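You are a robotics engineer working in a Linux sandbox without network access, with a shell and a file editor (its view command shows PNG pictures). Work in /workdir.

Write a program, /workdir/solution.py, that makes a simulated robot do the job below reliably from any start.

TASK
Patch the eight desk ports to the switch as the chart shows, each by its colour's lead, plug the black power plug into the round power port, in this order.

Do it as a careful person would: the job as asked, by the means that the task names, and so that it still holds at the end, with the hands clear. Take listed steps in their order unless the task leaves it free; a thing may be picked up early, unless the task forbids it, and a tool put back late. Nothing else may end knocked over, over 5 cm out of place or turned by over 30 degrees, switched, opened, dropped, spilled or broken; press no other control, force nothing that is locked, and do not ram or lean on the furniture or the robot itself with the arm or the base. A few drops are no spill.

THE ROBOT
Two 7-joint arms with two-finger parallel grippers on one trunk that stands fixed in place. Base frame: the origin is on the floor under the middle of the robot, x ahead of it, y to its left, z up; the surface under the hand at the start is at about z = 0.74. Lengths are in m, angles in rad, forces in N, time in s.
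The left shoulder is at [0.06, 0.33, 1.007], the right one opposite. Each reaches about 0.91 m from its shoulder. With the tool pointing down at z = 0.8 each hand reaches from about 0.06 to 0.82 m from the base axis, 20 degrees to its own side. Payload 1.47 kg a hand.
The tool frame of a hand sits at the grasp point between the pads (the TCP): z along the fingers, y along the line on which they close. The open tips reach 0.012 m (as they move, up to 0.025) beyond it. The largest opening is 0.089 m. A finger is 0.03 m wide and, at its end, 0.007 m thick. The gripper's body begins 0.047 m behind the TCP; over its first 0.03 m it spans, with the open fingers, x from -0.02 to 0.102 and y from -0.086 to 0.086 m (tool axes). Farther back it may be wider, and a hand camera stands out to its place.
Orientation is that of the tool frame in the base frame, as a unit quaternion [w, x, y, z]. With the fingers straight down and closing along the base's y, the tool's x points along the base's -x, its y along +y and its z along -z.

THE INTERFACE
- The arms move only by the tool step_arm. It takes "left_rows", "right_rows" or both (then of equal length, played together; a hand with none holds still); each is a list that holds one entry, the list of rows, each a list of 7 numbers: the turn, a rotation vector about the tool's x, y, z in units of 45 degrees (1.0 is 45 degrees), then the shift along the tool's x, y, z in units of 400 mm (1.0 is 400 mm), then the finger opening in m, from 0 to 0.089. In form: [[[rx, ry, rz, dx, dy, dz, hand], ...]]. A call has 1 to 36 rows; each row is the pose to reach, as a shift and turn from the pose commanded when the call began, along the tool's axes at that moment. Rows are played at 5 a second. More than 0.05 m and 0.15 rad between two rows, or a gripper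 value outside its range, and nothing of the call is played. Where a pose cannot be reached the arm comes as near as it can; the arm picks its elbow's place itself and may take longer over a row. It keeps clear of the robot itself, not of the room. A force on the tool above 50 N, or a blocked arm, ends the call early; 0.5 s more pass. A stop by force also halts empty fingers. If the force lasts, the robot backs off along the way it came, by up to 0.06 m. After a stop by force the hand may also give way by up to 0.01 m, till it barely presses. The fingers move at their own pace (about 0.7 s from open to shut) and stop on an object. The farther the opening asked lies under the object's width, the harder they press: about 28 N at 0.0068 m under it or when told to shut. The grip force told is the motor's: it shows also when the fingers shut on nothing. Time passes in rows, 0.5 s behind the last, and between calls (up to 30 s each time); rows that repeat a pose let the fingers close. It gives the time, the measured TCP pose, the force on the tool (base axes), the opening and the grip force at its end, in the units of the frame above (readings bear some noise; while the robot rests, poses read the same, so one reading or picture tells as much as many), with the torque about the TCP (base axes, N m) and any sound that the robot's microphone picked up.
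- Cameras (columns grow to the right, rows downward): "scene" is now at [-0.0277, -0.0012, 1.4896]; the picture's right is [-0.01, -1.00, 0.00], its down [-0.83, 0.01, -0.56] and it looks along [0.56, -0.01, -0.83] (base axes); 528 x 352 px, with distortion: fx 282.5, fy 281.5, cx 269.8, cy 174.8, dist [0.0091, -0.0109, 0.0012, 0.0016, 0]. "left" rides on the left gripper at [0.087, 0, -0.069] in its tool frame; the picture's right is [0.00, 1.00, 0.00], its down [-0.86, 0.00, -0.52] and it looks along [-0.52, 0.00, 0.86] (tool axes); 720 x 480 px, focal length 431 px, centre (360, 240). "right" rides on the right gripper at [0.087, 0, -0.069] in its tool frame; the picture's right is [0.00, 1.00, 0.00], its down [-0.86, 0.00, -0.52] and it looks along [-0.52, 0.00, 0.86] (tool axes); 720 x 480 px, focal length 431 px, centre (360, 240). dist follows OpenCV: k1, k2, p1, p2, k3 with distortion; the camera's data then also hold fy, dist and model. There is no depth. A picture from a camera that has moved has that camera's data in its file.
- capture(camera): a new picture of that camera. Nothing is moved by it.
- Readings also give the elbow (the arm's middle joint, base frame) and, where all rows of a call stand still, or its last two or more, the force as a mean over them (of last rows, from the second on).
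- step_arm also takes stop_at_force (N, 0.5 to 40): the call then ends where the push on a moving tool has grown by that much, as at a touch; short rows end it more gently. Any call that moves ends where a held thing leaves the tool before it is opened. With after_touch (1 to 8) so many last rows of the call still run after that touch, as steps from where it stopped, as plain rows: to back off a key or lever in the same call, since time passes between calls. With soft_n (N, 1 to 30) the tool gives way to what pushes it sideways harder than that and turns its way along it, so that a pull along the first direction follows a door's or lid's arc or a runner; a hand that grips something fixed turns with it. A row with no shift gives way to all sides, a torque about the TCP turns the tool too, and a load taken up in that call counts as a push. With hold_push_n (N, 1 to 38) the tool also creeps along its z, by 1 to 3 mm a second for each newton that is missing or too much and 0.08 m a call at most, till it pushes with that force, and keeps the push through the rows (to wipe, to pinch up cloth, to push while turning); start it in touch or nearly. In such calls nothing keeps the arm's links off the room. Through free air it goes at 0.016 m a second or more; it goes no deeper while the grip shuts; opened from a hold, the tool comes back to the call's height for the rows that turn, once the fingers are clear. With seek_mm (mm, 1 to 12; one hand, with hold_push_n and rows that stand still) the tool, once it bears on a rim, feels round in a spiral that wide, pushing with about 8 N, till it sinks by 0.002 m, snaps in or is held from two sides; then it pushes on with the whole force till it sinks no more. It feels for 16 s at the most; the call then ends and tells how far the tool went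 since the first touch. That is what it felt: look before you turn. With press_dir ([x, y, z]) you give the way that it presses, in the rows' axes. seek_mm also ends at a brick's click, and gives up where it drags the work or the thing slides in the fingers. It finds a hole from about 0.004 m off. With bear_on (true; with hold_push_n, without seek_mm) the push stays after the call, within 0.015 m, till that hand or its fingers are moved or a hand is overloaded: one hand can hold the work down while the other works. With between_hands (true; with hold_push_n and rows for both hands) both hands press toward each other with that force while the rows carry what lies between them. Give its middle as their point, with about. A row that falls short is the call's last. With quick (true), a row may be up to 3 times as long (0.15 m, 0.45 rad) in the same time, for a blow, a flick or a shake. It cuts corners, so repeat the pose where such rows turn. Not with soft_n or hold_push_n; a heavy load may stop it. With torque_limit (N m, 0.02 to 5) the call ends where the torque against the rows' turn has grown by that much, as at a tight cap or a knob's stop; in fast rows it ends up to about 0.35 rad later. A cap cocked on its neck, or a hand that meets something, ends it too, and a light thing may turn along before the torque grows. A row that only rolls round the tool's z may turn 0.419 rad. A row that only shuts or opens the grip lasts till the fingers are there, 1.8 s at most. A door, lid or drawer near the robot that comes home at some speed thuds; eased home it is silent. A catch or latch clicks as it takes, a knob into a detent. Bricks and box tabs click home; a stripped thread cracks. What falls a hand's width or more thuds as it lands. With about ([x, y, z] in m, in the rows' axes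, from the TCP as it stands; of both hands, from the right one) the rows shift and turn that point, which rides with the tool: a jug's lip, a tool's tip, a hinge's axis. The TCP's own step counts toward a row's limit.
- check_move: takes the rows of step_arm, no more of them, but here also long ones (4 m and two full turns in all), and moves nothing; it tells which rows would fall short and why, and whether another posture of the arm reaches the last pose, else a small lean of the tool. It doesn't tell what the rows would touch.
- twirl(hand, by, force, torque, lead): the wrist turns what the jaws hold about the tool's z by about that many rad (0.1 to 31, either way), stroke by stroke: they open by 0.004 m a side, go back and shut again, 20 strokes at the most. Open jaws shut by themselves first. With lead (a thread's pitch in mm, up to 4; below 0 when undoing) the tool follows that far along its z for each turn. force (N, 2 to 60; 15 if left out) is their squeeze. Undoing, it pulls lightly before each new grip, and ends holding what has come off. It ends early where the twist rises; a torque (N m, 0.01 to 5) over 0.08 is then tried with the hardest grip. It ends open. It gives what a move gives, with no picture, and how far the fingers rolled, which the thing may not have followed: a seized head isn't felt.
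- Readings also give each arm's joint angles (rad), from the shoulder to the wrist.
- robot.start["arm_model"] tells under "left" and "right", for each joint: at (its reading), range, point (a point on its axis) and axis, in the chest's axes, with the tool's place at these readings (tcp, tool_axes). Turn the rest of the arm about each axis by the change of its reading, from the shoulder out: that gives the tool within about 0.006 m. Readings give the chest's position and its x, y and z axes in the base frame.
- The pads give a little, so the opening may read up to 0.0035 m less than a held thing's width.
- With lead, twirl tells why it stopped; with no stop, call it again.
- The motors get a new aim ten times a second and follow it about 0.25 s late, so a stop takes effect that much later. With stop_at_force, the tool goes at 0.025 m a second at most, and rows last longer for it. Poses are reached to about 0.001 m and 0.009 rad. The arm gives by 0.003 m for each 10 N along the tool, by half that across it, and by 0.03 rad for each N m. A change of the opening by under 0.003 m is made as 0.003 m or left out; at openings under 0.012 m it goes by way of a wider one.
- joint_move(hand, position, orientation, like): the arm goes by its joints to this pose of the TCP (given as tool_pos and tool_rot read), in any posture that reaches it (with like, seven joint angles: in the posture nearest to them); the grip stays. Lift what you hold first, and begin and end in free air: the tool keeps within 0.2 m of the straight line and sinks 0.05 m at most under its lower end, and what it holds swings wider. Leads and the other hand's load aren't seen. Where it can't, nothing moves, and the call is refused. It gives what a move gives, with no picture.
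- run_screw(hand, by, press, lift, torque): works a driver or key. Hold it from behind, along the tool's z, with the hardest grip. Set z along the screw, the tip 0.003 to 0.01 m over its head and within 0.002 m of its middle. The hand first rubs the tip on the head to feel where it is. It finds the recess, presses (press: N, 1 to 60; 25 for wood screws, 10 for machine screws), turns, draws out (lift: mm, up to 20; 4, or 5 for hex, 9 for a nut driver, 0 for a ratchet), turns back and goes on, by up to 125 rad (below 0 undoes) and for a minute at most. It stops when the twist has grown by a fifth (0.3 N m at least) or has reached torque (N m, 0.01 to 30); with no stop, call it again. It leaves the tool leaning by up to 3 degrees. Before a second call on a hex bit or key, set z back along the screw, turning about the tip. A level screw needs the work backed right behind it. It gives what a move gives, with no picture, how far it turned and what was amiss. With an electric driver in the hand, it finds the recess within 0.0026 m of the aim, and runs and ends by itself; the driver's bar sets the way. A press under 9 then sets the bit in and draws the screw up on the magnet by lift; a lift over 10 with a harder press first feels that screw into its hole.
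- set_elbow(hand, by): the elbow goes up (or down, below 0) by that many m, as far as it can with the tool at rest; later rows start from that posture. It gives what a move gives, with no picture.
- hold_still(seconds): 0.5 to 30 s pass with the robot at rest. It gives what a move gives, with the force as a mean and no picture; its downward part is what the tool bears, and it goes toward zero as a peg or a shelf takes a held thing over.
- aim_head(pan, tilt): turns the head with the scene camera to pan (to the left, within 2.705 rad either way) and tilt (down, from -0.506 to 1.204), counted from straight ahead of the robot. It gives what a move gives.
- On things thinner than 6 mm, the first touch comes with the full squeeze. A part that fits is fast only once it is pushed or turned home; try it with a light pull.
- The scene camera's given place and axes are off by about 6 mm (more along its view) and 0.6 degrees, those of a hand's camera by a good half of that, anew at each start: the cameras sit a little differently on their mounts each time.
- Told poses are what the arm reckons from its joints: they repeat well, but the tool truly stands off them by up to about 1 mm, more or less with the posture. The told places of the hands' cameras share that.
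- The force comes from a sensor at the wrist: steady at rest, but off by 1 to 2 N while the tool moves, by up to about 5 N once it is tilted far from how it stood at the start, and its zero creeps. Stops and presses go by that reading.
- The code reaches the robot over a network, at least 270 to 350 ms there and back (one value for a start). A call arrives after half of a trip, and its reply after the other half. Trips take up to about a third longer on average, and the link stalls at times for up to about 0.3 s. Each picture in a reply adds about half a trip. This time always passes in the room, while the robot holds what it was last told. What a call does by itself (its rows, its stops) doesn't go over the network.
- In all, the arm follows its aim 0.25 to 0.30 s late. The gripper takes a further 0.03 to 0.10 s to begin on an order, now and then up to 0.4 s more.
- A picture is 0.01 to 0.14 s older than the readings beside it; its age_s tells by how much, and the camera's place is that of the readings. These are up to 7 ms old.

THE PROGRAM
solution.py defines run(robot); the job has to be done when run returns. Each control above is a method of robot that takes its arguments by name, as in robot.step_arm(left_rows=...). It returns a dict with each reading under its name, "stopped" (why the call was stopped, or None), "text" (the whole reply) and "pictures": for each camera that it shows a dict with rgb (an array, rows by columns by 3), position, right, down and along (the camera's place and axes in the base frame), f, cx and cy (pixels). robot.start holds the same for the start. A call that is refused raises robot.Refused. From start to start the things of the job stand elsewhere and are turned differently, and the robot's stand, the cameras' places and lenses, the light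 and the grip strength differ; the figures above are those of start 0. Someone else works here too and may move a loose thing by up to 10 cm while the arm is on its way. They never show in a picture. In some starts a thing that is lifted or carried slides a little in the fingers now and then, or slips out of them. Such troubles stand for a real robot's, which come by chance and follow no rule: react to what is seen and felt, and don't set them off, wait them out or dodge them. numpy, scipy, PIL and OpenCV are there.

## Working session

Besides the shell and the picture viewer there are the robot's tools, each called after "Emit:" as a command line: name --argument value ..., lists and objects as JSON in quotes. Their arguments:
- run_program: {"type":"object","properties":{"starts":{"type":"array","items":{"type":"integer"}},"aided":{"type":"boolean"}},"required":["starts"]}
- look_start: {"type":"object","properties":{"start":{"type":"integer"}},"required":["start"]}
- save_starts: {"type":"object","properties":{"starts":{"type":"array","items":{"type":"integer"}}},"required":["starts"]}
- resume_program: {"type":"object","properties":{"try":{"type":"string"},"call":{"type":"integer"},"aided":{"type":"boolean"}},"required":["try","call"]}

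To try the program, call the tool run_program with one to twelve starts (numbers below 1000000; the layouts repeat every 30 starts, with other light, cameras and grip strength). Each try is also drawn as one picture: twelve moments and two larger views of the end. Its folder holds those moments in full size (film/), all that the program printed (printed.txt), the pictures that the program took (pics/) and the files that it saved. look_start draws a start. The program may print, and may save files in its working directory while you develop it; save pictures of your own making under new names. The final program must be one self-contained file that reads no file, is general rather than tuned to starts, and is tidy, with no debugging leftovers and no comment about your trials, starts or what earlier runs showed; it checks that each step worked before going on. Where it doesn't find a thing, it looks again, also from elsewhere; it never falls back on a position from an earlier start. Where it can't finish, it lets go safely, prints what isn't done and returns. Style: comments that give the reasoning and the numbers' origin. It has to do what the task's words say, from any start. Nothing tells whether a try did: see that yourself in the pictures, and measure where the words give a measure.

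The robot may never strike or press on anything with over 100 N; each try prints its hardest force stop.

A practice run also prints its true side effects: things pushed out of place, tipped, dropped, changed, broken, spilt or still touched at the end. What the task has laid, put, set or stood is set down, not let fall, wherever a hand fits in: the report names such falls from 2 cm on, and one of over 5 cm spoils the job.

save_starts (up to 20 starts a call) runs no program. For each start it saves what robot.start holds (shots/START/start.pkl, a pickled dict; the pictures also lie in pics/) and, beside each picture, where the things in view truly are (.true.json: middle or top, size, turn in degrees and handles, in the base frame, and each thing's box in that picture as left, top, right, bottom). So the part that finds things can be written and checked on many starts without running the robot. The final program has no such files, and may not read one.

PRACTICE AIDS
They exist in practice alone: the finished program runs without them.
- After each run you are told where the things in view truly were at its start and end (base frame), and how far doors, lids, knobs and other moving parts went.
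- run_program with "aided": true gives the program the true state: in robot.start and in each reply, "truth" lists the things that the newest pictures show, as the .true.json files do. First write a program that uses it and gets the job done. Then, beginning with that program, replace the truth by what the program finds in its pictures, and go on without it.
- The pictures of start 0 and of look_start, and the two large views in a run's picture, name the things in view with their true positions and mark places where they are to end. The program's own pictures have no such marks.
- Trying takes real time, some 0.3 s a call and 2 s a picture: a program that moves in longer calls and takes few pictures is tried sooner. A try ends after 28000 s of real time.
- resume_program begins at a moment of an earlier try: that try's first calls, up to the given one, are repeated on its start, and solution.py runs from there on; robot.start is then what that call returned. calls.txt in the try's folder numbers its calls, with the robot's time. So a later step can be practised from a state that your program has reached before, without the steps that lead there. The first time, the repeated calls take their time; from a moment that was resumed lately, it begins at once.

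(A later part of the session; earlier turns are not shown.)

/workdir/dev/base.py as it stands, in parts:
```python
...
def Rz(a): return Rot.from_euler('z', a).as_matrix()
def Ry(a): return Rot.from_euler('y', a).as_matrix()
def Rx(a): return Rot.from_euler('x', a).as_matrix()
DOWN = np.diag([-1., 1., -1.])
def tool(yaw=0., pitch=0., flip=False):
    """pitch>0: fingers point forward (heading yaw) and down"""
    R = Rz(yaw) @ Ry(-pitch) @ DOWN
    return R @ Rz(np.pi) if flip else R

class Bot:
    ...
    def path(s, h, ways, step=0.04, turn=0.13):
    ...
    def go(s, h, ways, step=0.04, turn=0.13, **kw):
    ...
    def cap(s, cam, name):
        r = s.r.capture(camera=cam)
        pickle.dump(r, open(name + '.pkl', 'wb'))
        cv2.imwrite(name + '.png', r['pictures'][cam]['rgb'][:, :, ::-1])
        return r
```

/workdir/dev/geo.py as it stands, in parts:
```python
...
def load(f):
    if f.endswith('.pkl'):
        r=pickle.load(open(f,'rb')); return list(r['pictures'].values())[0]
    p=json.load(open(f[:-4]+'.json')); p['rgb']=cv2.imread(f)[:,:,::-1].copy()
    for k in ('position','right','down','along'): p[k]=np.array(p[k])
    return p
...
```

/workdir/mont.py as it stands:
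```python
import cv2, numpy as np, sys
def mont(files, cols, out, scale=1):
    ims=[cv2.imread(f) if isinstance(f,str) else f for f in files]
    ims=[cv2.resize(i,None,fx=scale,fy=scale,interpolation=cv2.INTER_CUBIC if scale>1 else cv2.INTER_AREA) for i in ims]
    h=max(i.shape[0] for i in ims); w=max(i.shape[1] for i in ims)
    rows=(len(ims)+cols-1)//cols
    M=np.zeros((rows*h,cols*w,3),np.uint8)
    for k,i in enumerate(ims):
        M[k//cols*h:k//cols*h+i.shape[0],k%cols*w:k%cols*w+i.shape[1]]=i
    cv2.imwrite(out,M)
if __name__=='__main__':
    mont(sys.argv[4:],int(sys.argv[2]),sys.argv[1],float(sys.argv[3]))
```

View /workdir/v/a.png

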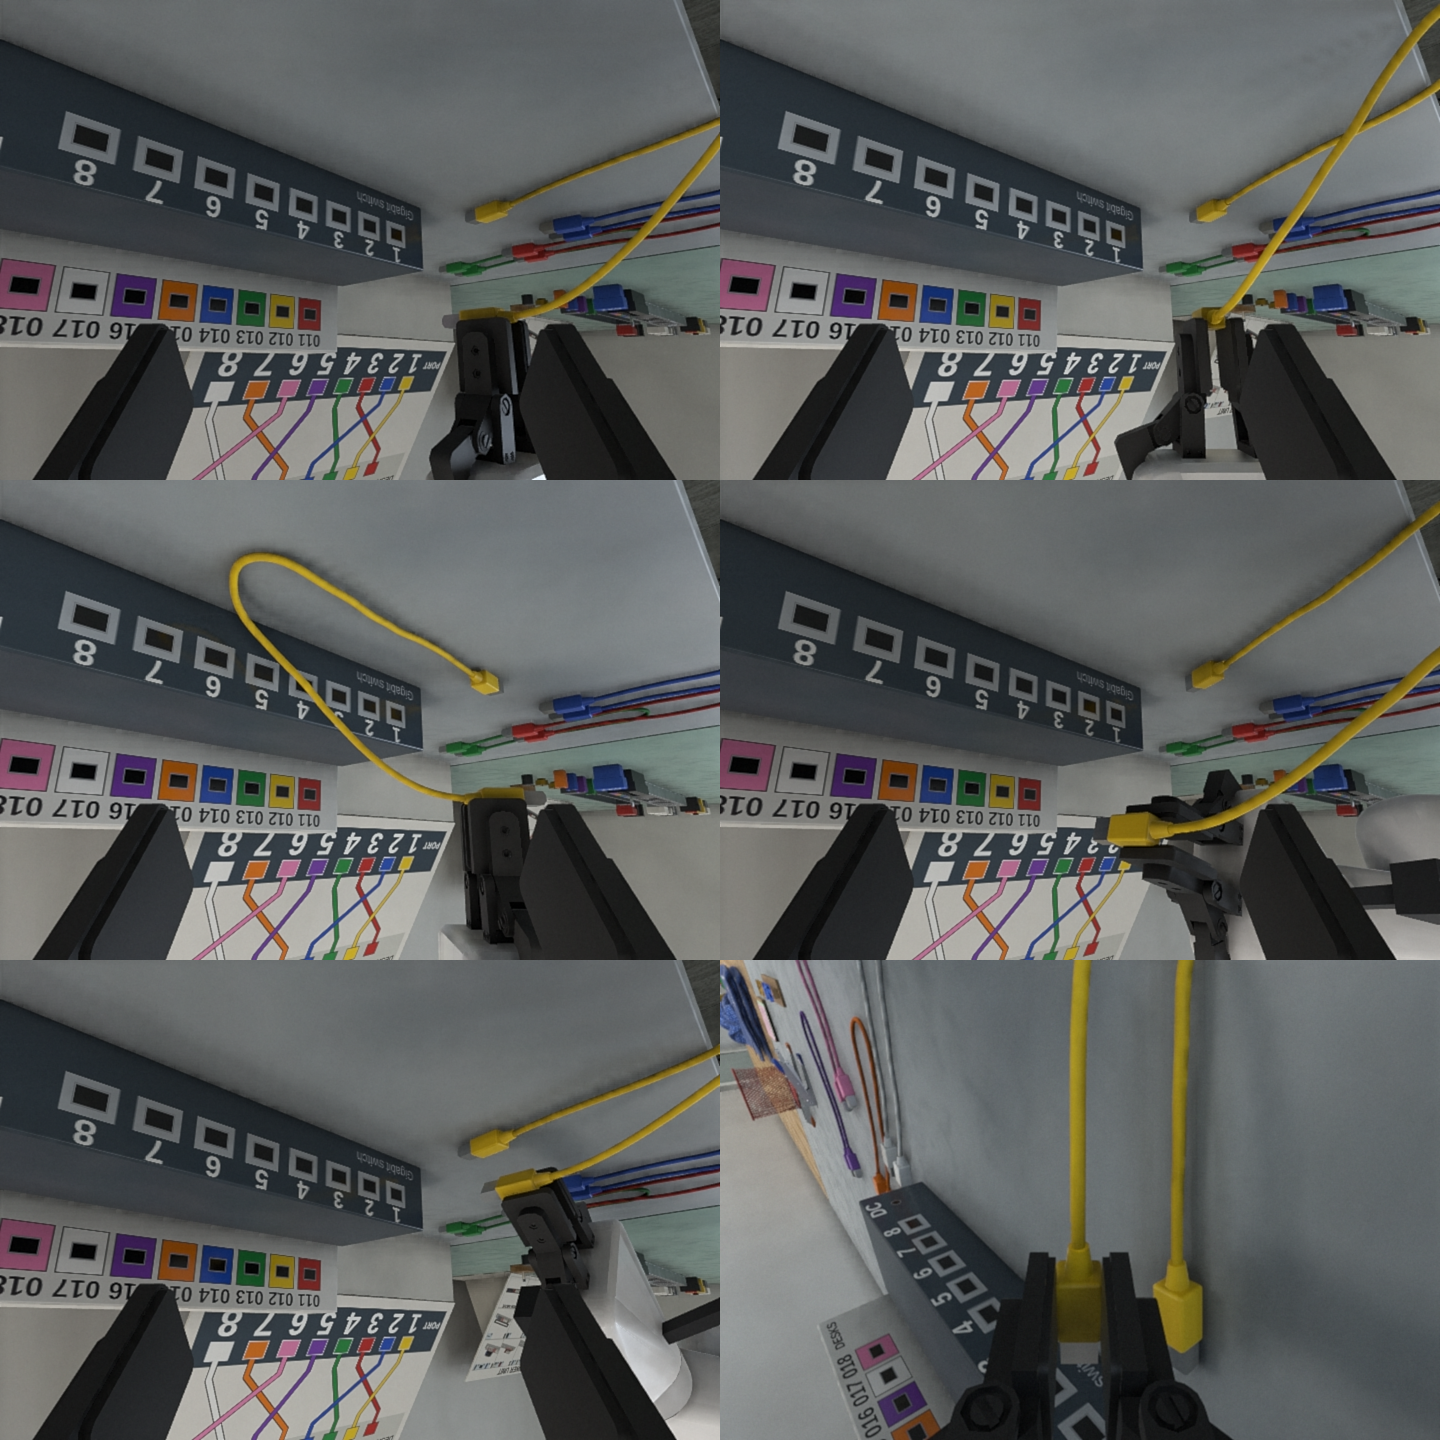

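```bash
cd /workdir; cat > dev/e4.py <<'E'
def run(robot):
    b = Bot(robot)
    b.grip['left'] = 0.0
    b.go('right', [([0.40, -0.10, 0.95], Rz(np.radians(20)) @ Ry(-0.3) @ DOWN, None), ([0.42, 0.0, 0.88], Rz(np.radians(45)) @ Ry(-0.75) @ DOWN, None)])
    for a in (0.7, 0.85, 1.0):
        b.go('left', [([0.45, 0.17, 0.81], Rx(-a) @ tool(0), None)])
        b.go('left', [([0.45, 0.17, 0.74], None, None)], step=0.004, stop_at_force=3)
        b.cap('right', 'b%d' % (a * 100))
    b.go('left', [(None, None, 0.03), (None, None, 0.03)])
    b.cap('right', 'b4')
    p, R = b.cmd['left']
    b.go('left', [(p - 0.04 * R[:, 2] + [0, 0, 0.01], None, None), ([0.45, 0.14, 0.82], tool(0), 0.06)])
    b.cap('right', 'b5'); b.cap('left', 'a5')
E
cat dev/base.py dev/e4.py > solution.py
```

```text
(no output)
```

Emit:
resume_program --try "005_start0" --call 10

```text
start 0: the program ran to its end; ended at 45 s after 15 calls; force stops 0; side effects: none; picture: runs/009_start0/film.png
truly, at the start (base frame, m): red patch lead middle [0.423, 0.407, 0.743]; red plug middle [0.546, 0.416, 0.746], turned -93.0 degrees; red plug middle [0.545, 0.383, 0.746], turned -94.0 degrees; yellow patch lead middle [0.391, 0.204, 0.742]; yellow plug middle [0.508, 0.243, 0.746], turned -79.0 degrees; yellow plug middle [0.514, 0.211, 0.746], turned -79.0 degrees; green patch lead middle [0.524, 0.417, 0.743]; green plug middle [0.644, 0.438, 0.746], turned -89.0 degrees; green plug middle [0.648, 0.405, 0.746], turned -88.0 degrees; blue patch lead middle [0.356, 0.356, 0.74]; blue plug middle [0.479, 0.356, 0.746], turned -97.0 degrees; blue plug middle [0.475, 0.324, 0.746], turned -97.0 degrees; orange patch lead middle [0.51, -0.211, 0.743]; orange plug middle [0.632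, -0.229, 0.746], turned -106.0 degrees; orange plug middle [0.623, -0.261, 0.746], turned -106.0 degrees; purple patch lead middle [0.536, -0.459, 0.743]
truly, at the end (base frame, m): red patch lead middle [0.423, 0.407, 0.743]; red plug middle [0.546, 0.416, 0.746], turned -93.0 degrees; red plug middle [0.545, 0.383, 0.746], turned -94.0 degrees; yellow patch lead middle [0.355, 0.198, 0.74]; yellow plug middle [0.489, 0.232, 0.746], turned -81.0 degrees; yellow plug middle [0.46, 0.14, 0.746], turned -97.0 degrees; green patch lead middle [0.524, 0.417, 0.743]; green plug middle [0.644, 0.438, 0.746], turned -89.0 degrees; green plug middle [0.648, 0.405, 0.746], turned -88.0 degrees; blue patch lead middle [0.356, 0.356, 0.74]; blue plug middle [0.479, 0.356, 0.746], turned -97.0 degrees; blue plug middle [0.475, 0.324, 0.746], turned -97.0 degrees; orange patch lead middle [0.51, -0.211, 0.743]; purple patch lead middle [0.536, -0.459, 0.743]; purple plug middle [0.646, -0.403, 0.746], turned -71.0 degrees; purple plug middle [0.656, -0.434, 0.746], turned -71.0 degrees
: [0.2649, -0.5211, 1.1069]
left joints allow a turn about the tool's z of: [0.349, -6.283]
chest position: [-0.0001, -0.0, 1.0071]
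chest axes: [[1.0, 0.0, 0.0], [0.0, 1.0, 0.0], [0.0, 0.0, 1.0]]
head pan, tilt: [-0.016, 0.976]
stopped in row 13 (left hand): the force on the tool changed by as much as was asked; the commanded pose now lies on the row's line, as far along as the tool got
go left t=40.0 p=[0.4495 0.1676 0.77  ] err=0.0045 0.0069 F=[1.4, -3.7, 7.1] w=0.0285 stop=None pics=[] q=[-1.452, 1.487, 1.173, 2.429, -0.836, 0.572, -2.826]
clock: 40.0
left_tool_pos: [0.4495, 0.1676, 0.77]
left_tool_rot: [0.002, 0.005, 0.88, -0.476]
left_contact_force: [1.4, -3.7, 7.1]
left_mean force: [1.26, -2.95, 5.84]
left_torque: [0.22, 0.03, -0.13]
left_gripper_width: 0.0285
left_finger_force: 0.1
left_joint angles: [-1.452, 1.487, 1.173, 2.429, -0.836, 0.572, -2.826]
left_elbow: [0.1431, 0.6161, 1.0109]
right_tool_pos: [0.4198, 0.0001, 0.8796]
right_tool_rot: [0.336, -0.357, 0.86, 0.14]
right_contact_force: [0.3, -1.0, -0.6]
right_mean force: [0.25, -1.02, -0.47]
right_torque: [0.16, 0.0, 0.09]
right_gripper_width: 0.0887
right_finger_force: 0.1
right_joint angles: [2.203, -1.232, -1.52, 2.55, -2.025, 0.878, -2.005]
right_elbow: [0.2649, -0.5211, 1.1069]
left joints allow a turn about the tool's z of: [0.349, -6.283]
chest position: [-0.0002, -0.0001, 1.0071]
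chest axes: [[1.0, 0.0, 0.0001], [0.0, 1.0, 0.0001], [-0.0001, -0.0001, 1.0]]
head pan, tilt: [-0.016, 0.976]
go left t=43.4 p=[0.4511 0.1425 0.8168] err=0.0042 0.0139 F=[0.3, 0.1, 0.2] w=0.0595 stop=None pics=[] q=[-0.906, 0.665, 1.391, 2.304, -0.859, 0.915, -2.075]
clock: 43.4
left_tool_pos: [0.4511, 0.1425, 0.8168]
left_tool_rot: [-0.004, -0.004, 1.0, -0.004]
left_contact_force: [0.3, 0.1, 0.2]
left_torque: [-0.01, 0.03, -0.01]
left_gripper_width: 0.0595
left_finger_force: 0.0
left_joint angles: [-0.906, 0.665, 1.391, 2.304, -0.859, 0.915, -2.075]
left_elbow: [0.2171, 0.4461, 1.232]
right_tool_pos: [0.4199, 0.0001, 0.8797]
right_tool_rot: [0.336, -0.356, 0.861, 0.139]
right_contact_force: [0.0, -0.9, -0.6]
right_torque: [0.14, -0.04, 0.06]
right_gripper_width: 0.0887
right_finger_force: 0.2
right_joint angles: [2.203, -1.23, -1.518, 2.55, -2.023, 0.878, -2.005]
right_elbow: [0.2649, -0.5211, 1.1069]
left joints allow a turn about the tool's z of: [1.047, -5.585]
chest position: [-0.0001, -0.0001, 1.0071]
chest axes: [[1.0, -0.0001, 0.0], [0.0001, 1.0, 0.0], [0.0, 0.0, 1.0]]
head pan, tilt: [-0.016, 0.976]
```

```bash
cd /workdir; R=runs/009_start0; grep -E '^go|stop' $R/printed.txt | cut -c1-220; python3 mont.py v/a.png 2 1 $R/{b100,b4,b5,a5}.png
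```

```text
go right t=19.0 p=[4.200e-01 6.000e-04 8.798e-01] err=0.0006 0.0061 F=[0.1, -0.8, -0.6] w=0.0887 stop=None pics=[] q=[2.206, -1.23, -1.518, 2.548, -2.021, 0.88, -2.005]
go left t=23.0 p=[0.4496 0.1697 0.8095] err=0.0007 0.0045 F=[0.7, -0.3, -0.5] w=0.0136 stop=None pics=[] q=[-1.372, 1.084, 1.344, 2.499, -0.737, 0.534, -2.616]
go left t=26.4 p=[0.4498 0.1694 0.769 ] err=0.0290 0.0049 F=[0.6, 0.1, 0.4] w=0.0136 stop=stopped in row 13 (left hand): the force on the tool changed by as much as was asked; the commanded pose now lies on the row's lin
stopped in row 13 (left hand): the force on the tool changed by as much as was asked; the commanded pose now lies on the row's line, as far along as the tool got
go left t=29.1 p=[0.4497 0.1696 0.8092] err=0.0009 0.0061 F=[0.8, -0.2, -0.2] w=0.0136 stop=None pics=[] q=[-1.428, 1.244, 1.304, 2.491, -0.714, 0.546, -2.735]
go left t=32.5 p=[0.4506 0.1701 0.7666] err=0.0266 0.0061 F=[0.4, 0.4, 0.3] w=0.0136 stop=stopped in row 13 (left hand): the force on the tool changed by as much as was asked; the commanded pose now lies on the row's lin
stopped in row 13 (left hand): the force on the tool changed by as much as was asked; the commanded pose now lies on the row's line, as far along as the tool got
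go left t=34.4 p=[0.4495 0.1699 0.8106] err=0.0008 0.0053 F=[0.8, -0.3, -0.5] w=0.0136 stop=None pics=[] q=[-1.487, 1.412, 1.274, 2.473, -0.716, 0.592, -2.826]
go left t=37.9 p=[0.4499 0.1703 0.7664] err=0.0264 0.0072 F=[0.8, -0.2, 0.7] w=0.0136 stop=stopped in row 13 (left hand): the force on the tool changed by as much as was asked; the commanded pose now lies on the row's li
stopped in row 13 (left hand): the force on the tool changed by as much as was asked; the commanded pose now lies on the row's line, as far along as the tool got
go left t=40.0 p=[0.4495 0.1676 0.77  ] err=0.0045 0.0069 F=[1.4, -3.7, 7.1] w=0.0285 stop=None pics=[] q=[-1.452, 1.487, 1.173, 2.429, -0.836, 0.572, -2.826]
go left t=43.4 p=[0.4511 0.1425 0.8168] err=0.0042 0.0139 F=[0.3, 0.1, 0.2] w=0.0595 stop=None pics=[] q=[-0.906, 0.665, 1.391, 2.304, -0.859, 0.915, -2.075]
```

View /workdir/v/a.png

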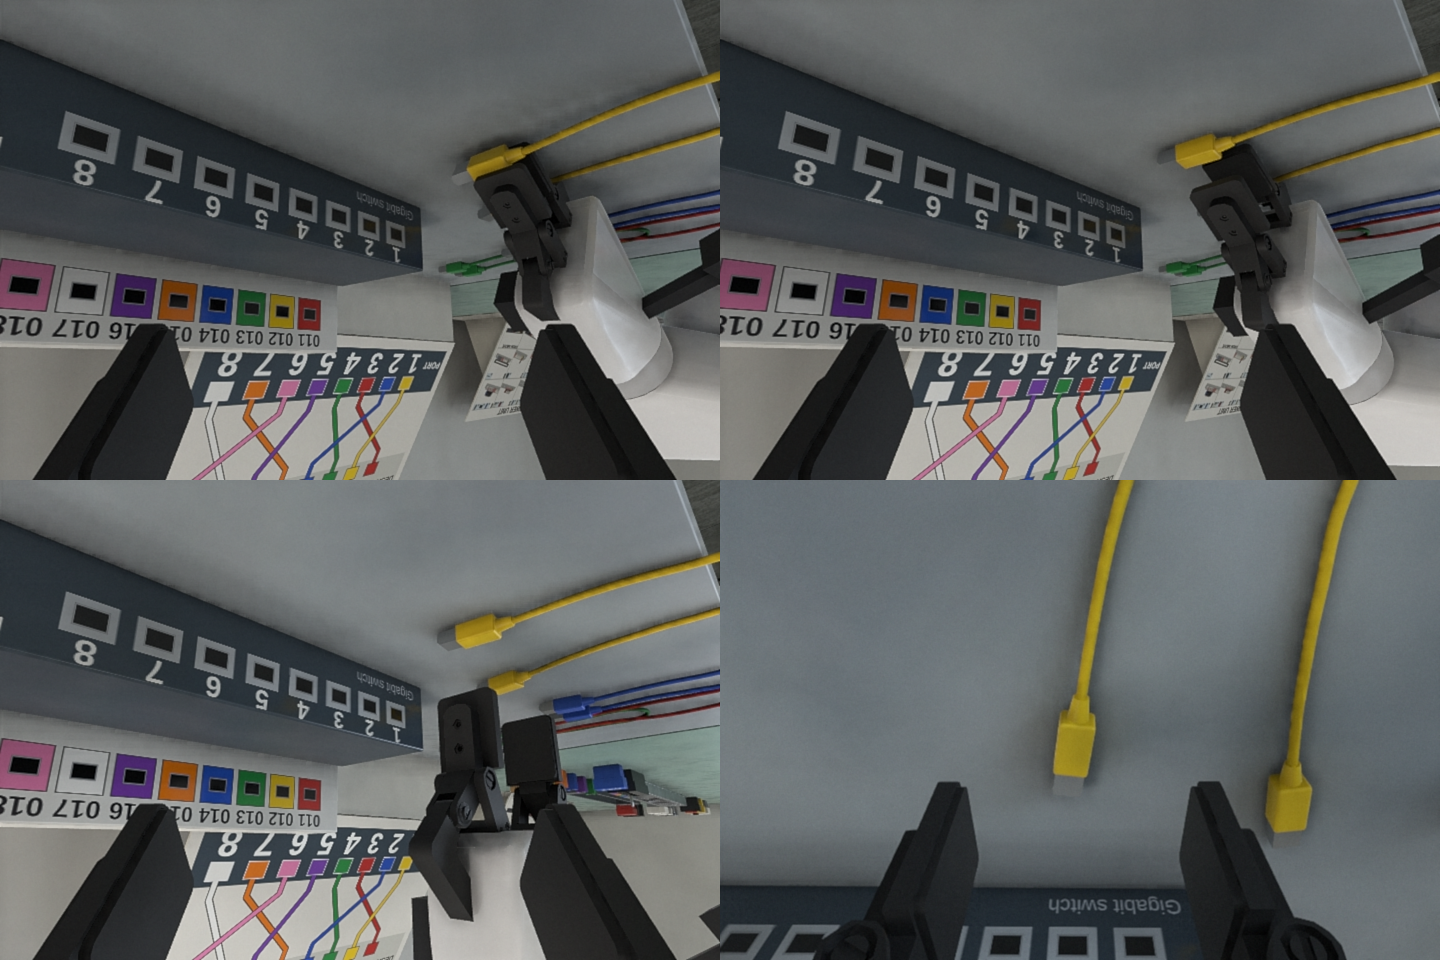

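```bash
cd /workdir; python3 - <<'E'
import json
for s in range(30):
    t=json.load(open(f'shots/{s}/pics/000_scene.true.json'))
    out=[]
    for th in t['things']:
        if 'plug' in th['name']: out.append(f"{th['name'][0]}({th['centre'][0]:.2f},{th['centre'][1]:.2f},{th['centre'][2]*1000-740:.0f},{th['yaw']+90:.0f})")
    print(s,' '.join(out))
E
python3 - <<'E'
import sys; sys.path.insert(0,'/workdir/dev'); sys.path.insert(0,'/workdir')
import pickle, numpy as np, cv2
from mont import mont
def proj(p,X):
    d=X-p['position']; z=d@p['along']
    return np.stack([p['cx']+p['f']*(d@p['right'])/z,p['cy']+p.get('fy',p['f'])*(d@p['down'])/z],-1)
ims=[]
for s in [4,7,14,16,19,20,22,24,26,27,28,17]:
    st=pickle.load(open(f'/workdir/shots/{s}/start.pkl','rb'))
    for c in ('left','right'):
        ims.append(st['pictures'][c]['rgb'][::-1,::-1,::-1].copy())
mont(ims,4,'/workdir/v/a.png',0.6)
E
```

```text
0 r(0.55,0.42,6,-3) r(0.55,0.38,6,-4) y(0.51,0.24,6,11) y(0.51,0.21,6,11) g(0.64,0.44,6,1) g(0.65,0.41,6,2) b(0.48,0.36,6,-7) b(0.47,0.32,6,-7) o(0.63,-0.23,6,-16) o(0.62,-0.26,6,-16)
1 r(0.70,0.38,6,6) r(0.70,0.34,6,6) y(0.54,0.15,6,26) y(0.55,0.12,6,26) g(0.54,0.46,6,-13) g(0.54,0.42,6,-13) b(0.55,0.29,6,5) b(0.55,0.26,6,5) o(0.68,-0.27,6,-5) o(0.68,-0.30,6,-5)
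2 r(0.68,0.33,6,12) r(0.68,0.29,6,12) y(0.53,0.24,6,9) y(0.54,0.21,6,7) g(0.58,0.49,6,5) g(0.59,0.46,6,5) b(0.56,0.36,6,-10) b(0.56,0.33,6,-10) o(0.54,-0.22,6,-15) o(0.53,-0.25,6,-15)
3 r(0.56,0.52,6,4) r(0.56,0.49,6,4) y(0.56,0.38,6,3) y(0.56,0.35,6,3) g(0.70,0.56,6,12) g(0.70,0.53,6,12) b(0.66,0.48,6,-1) b(0.66,0.44,6,-1) o(0.54,-0.12,6,22) o(0.55,-0.15,6,19)
4 r(0.63,0.14,6,-13) r(0.62,0.11,6,-13) y(0.48,0.04,6,-6) y(0.48,0.00,6,-6) g(0.59,0.23,6,-21) g(0.58,0.20,6,-21) b(0.68,0.03,6,35) b(0.70,0.01,6,35) o(0.44,-0.48,6,18) o(0.45,-0.51,6,18)
5 r(0.51,0.49,6,3) r(0.51,0.46,6,1) y(0.51,0.34,6,-31) y(0.49,0.31,6,-25) g(0.63,0.54,6,3) g(0.63,0.51,6,3) b(0.47,0.44,7,-25) b(0.47,0.39,7,84) o(0.62,-0.18,6,9) o(0.62,-0.21,6,5)
6 r(0.51,0.47,6,-16) r(0.49,0.44,6,-16) y(0.53,0.34,6,1) y(0.53,0.31,6,1) g(0.74,0.46,6,-13) g(0.74,0.43,6,-13) b(0.67,0.42,6,14) b(0.68,0.39,6,14) o(0.60,-0.17,6,-10) o(0.59,-0.21,6,-10)
7 r(0.73,0.40,6,7) r(0.73,0.37,6,6) y(0.59,0.31,6,2) y(0.59,0.28,6,2) g(0.62,0.55,6,-22) g(0.61,0.52,6,-22) b(0.66,0.39,6,-10) b(0.65,0.35,6,-10) o(0.56,-0.17,6,29) o(0.58,-0.20,6,29)
8 r(0.67,0.40,6,-6) r(0.66,0.37,6,-6) y(0.46,0.24,6,18) y(0.47,0.21,6,18) g(0.56,0.45,6,-7) g(0.55,0.42,6,-7) b(0.62,0.28,6,31) b(0.64,0.26,6,31) o(0.45,-0.28,6,-5) o(0.45,-0.31,6,-5)
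9 r(0.72,0.52,6,30) r(0.74,0.49,6,30) y(0.55,0.31,6,-20) y(0.54,0.28,6,-20) g(0.70,0.60,6,-20) g(0.69,0.57,6,-20) b(0.66,0.51,6,-20) b(0.64,0.48,6,-20) o(0.69,-0.08,6,0) o(0.69,-0.12,6,0)
10 r(0.74,0.35,6,-9) r(0.74,0.32,6,-9) y(0.64,0.29,6,8) y(0.64,0.26,6,8) g(0.77,0.44,6,-6) g(0.76,0.41,6,-9) b(0.68,0.40,6,-14) b(0.67,0.37,6,-15) o(0.55,-0.23,6,-10) o(0.54,-0.26,6,-10)
11 r(0.65,0.43,6,8) r(0.65,0.40,6,14) y(0.57,0.27,6,7) y(0.57,0.23,6,7) g(0.57,0.49,6,34) g(0.58,0.47,6,30) b(0.73,0.33,6,-28) b(0.72,0.30,6,-26) o(0.59,-0.23,6,-43) o(0.56,-0.26,6,-33)
12 r(0.53,0.34,6,6) r(0.53,0.30,6,6) y(0.58,0.19,6,22) y(0.59,0.15,6,22) g(0.58,0.38,6,38) g(0.60,0.36,6,38) b(0.66,0.29,6,-10) b(0.65,0.26,6,-10) o(0.63,-0.33,6,-5) o(0.62,-0.36,6,-5)
13 r(0.58,0.38,6,11) r(0.58,0.35,6,8) y(0.41,0.15,6,-31) y(0.39,0.12,6,-31) g(0.53,0.45,6,-1) g(0.53,0.41,6,-1) b(0.47,0.34,6,14) b(0.47,0.32,6,11) o(0.44,-0.22,6,-10) o(0.43,-0.25,6,-11)
14 r(0.57,0.53,6,-25) r(0.56,0.50,6,-25) y(0.41,0.30,6,22) y(0.42,0.28,6,22) g(0.44,0.60,6,5) g(0.44,0.57,6,5) b(0.56,0.42,6,-37) b(0.54,0.40,6,-37) o(0.54,-0.12,6,12) o(0.54,-0.15,6,12)
15 r(0.57,0.58,6,-30) r(0.55,0.55,6,-30) y(0.57,0.44,6,19) y(0.58,0.41,6,19) g(0.63,0.60,6,31) g(0.65,0.57,6,31) b(0.73,0.52,6,-13) b(0.72,0.49,6,-13) o(0.55,-0.05,6,-1) o(0.55,-0.08,6,-1)
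16 r(0.58,0.34,6,0) r(0.58,0.31,6,0) y(0.62,0.26,6,34) y(0.64,0.23,6,34) g(0.41,0.49,6,4) g(0.41,0.46,6,4) b(0.44,0.36,6,2) b(0.44,0.32,6,3) o(0.47,-0.22,6,-4) o(0.47,-0.25,6,-11)
17 r(0.77,0.56,6,28) r(0.79,0.54,6,33) y(0.54,0.43,6,10) y(0.54,0.40,6,10) g(0.64,0.65,6,-12) g(0.63,0.61,6,-12) b(0.76,0.47,6,-23) b(0.76,0.43,6,-18) o(0.67,-0.07,6,8) o(0.68,-0.11,6,8)
18 r(0.44,0.43,6,-1) r(0.44,0.40,6,5) y(0.43,0.23,6,-29) y(0.42,0.20,6,-29) g(0.57,0.44,6,-15) g(0.56,0.41,6,-15) b(0.50,0.36,6,-18) b(0.49,0.33,6,-15) o(0.54,-0.23,6,-1) o(0.54,-0.26,6,-1)
19 r(0.71,0.39,6,26) r(0.73,0.36,6,26) y(0.61,0.33,6,-18) y(0.61,0.30,6,-18) g(0.70,0.52,6,-15) g(0.69,0.48,6,-15) b(0.54,0.42,6,-3) b(0.54,0.40,6,2) o(0.53,-0.17,6,-25) o(0.52,-0.20,6,-25)
20 r(0.68,0.38,6,-1) r(0.68,0.35,6,-1) y(0.52,0.34,6,12) y(0.53,0.31,6,12) g(0.67,0.54,6,-37) g(0.65,0.52,6,-37) b(0.52,0.42,6,-10) b(0.52,0.39,6,-10) o(0.54,-0.19,6,-5) o(0.54,-0.22,6,-5)
21 r(0.69,0.40,6,24) r(0.70,0.37,6,24) y(0.54,0.26,6,-8) y(0.54,0.22,6,-8) g(0.66,0.49,6,20) g(0.66,0.46,6,22) b(0.55,0.33,6,-17) b(0.54,0.31,6,-26) o(0.57,-0.23,6,-11) o(0.56,-0.26,6,-11)
22 r(0.70,0.42,6,-28) r(0.68,0.39,6,-28) y(0.53,0.36,6,-6) y(0.53,0.32,6,-6) g(0.54,0.60,6,-3) g(0.54,0.57,6,-3) b(0.62,0.49,6,17) b(0.63,0.46,6,17) o(0.50,-0.12,6,10) o(0.51,-0.15,6,10)
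23 r(0.68,0.48,6,25) r(0.69,0.45,6,25) y(0.63,0.34,6,8) y(0.64,0.30,6,10) g(0.68,0.56,6,3) g(0.68,0.53,6,3) b(0.74,0.38,6,12) b(0.74,0.34,6,12) o(0.64,-0.17,6,4) o(0.64,-0.20,6,4)
24 r(0.62,0.46,6,25) r(0.63,0.43,6,25) y(0.44,0.27,6,17) y(0.45,0.23,6,17) g(0.67,0.55,6,-33) g(0.65,0.52,6,-33) b(0.49,0.40,6,4) b(0.49,0.36,6,4) o(0.48,-0.18,6,19) o(0.50,-0.22,6,19)
25 r(0.71,0.48,6,10) r(0.71,0.44,6,11) y(0.55,0.26,6,8) y(0.56,0.23,6,8) g(0.76,0.55,6,-19) g(0.75,0.52,6,-19) b(0.77,0.39,6,-17) b(0.76,0.36,6,-12) o(0.64,-0.18,6,-6) o(0.64,-0.20,6,-3)
26 r(0.44,0.38,6,-20) r(0.43,0.35,6,-20) y(0.60,0.22,6,-20) y(0.58,0.19,6,-20) g(0.59,0.34,6,-18) g(0.58,0.31,6,-18) b(0.42,0.30,6,-16) b(0.41,0.27,6,-16) o(0.46,-0.28,6,-11) o(0.45,-0.31,6,-11)
27 r(0.51,0.38,6,11) r(0.51,0.35,6,11) y(0.68,0.19,6,27) y(0.69,0.16,6,27) g(0.57,0.40,6,22) g(0.59,0.37,6,22) b(0.65,0.27,6,-36) b(0.63,0.25,6,-36) o(0.59,-0.28,6,13) o(0.60,-0.31,6,13)
28 r(0.77,0.38,6,-19) r(0.75,0.35,6,-14) y(0.55,0.24,6,18) y(0.56,0.21,6,18) g(0.68,0.48,6,10) b(0.65,0.37,6,-16) b(0.64,0.34,6,-18) o(0.60,-0.23,6,-37) o(0.58,-0.26,6,-37) p(0.54,-0.37,6,4)
29 r(0.73,0.40,6,24) r(0.74,0.37,6,24) y(0.57,0.31,6,-16) y(0.56,0.28,6,-16) g(0.65,0.54,6,-28) g(0.64,0.51,6,-28) b(0.66,0.42,6,-4) b(0.66,0.38,6,-4) o(0.60,-0.16,6,18) o(0.60,-0.19,6,21)
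```

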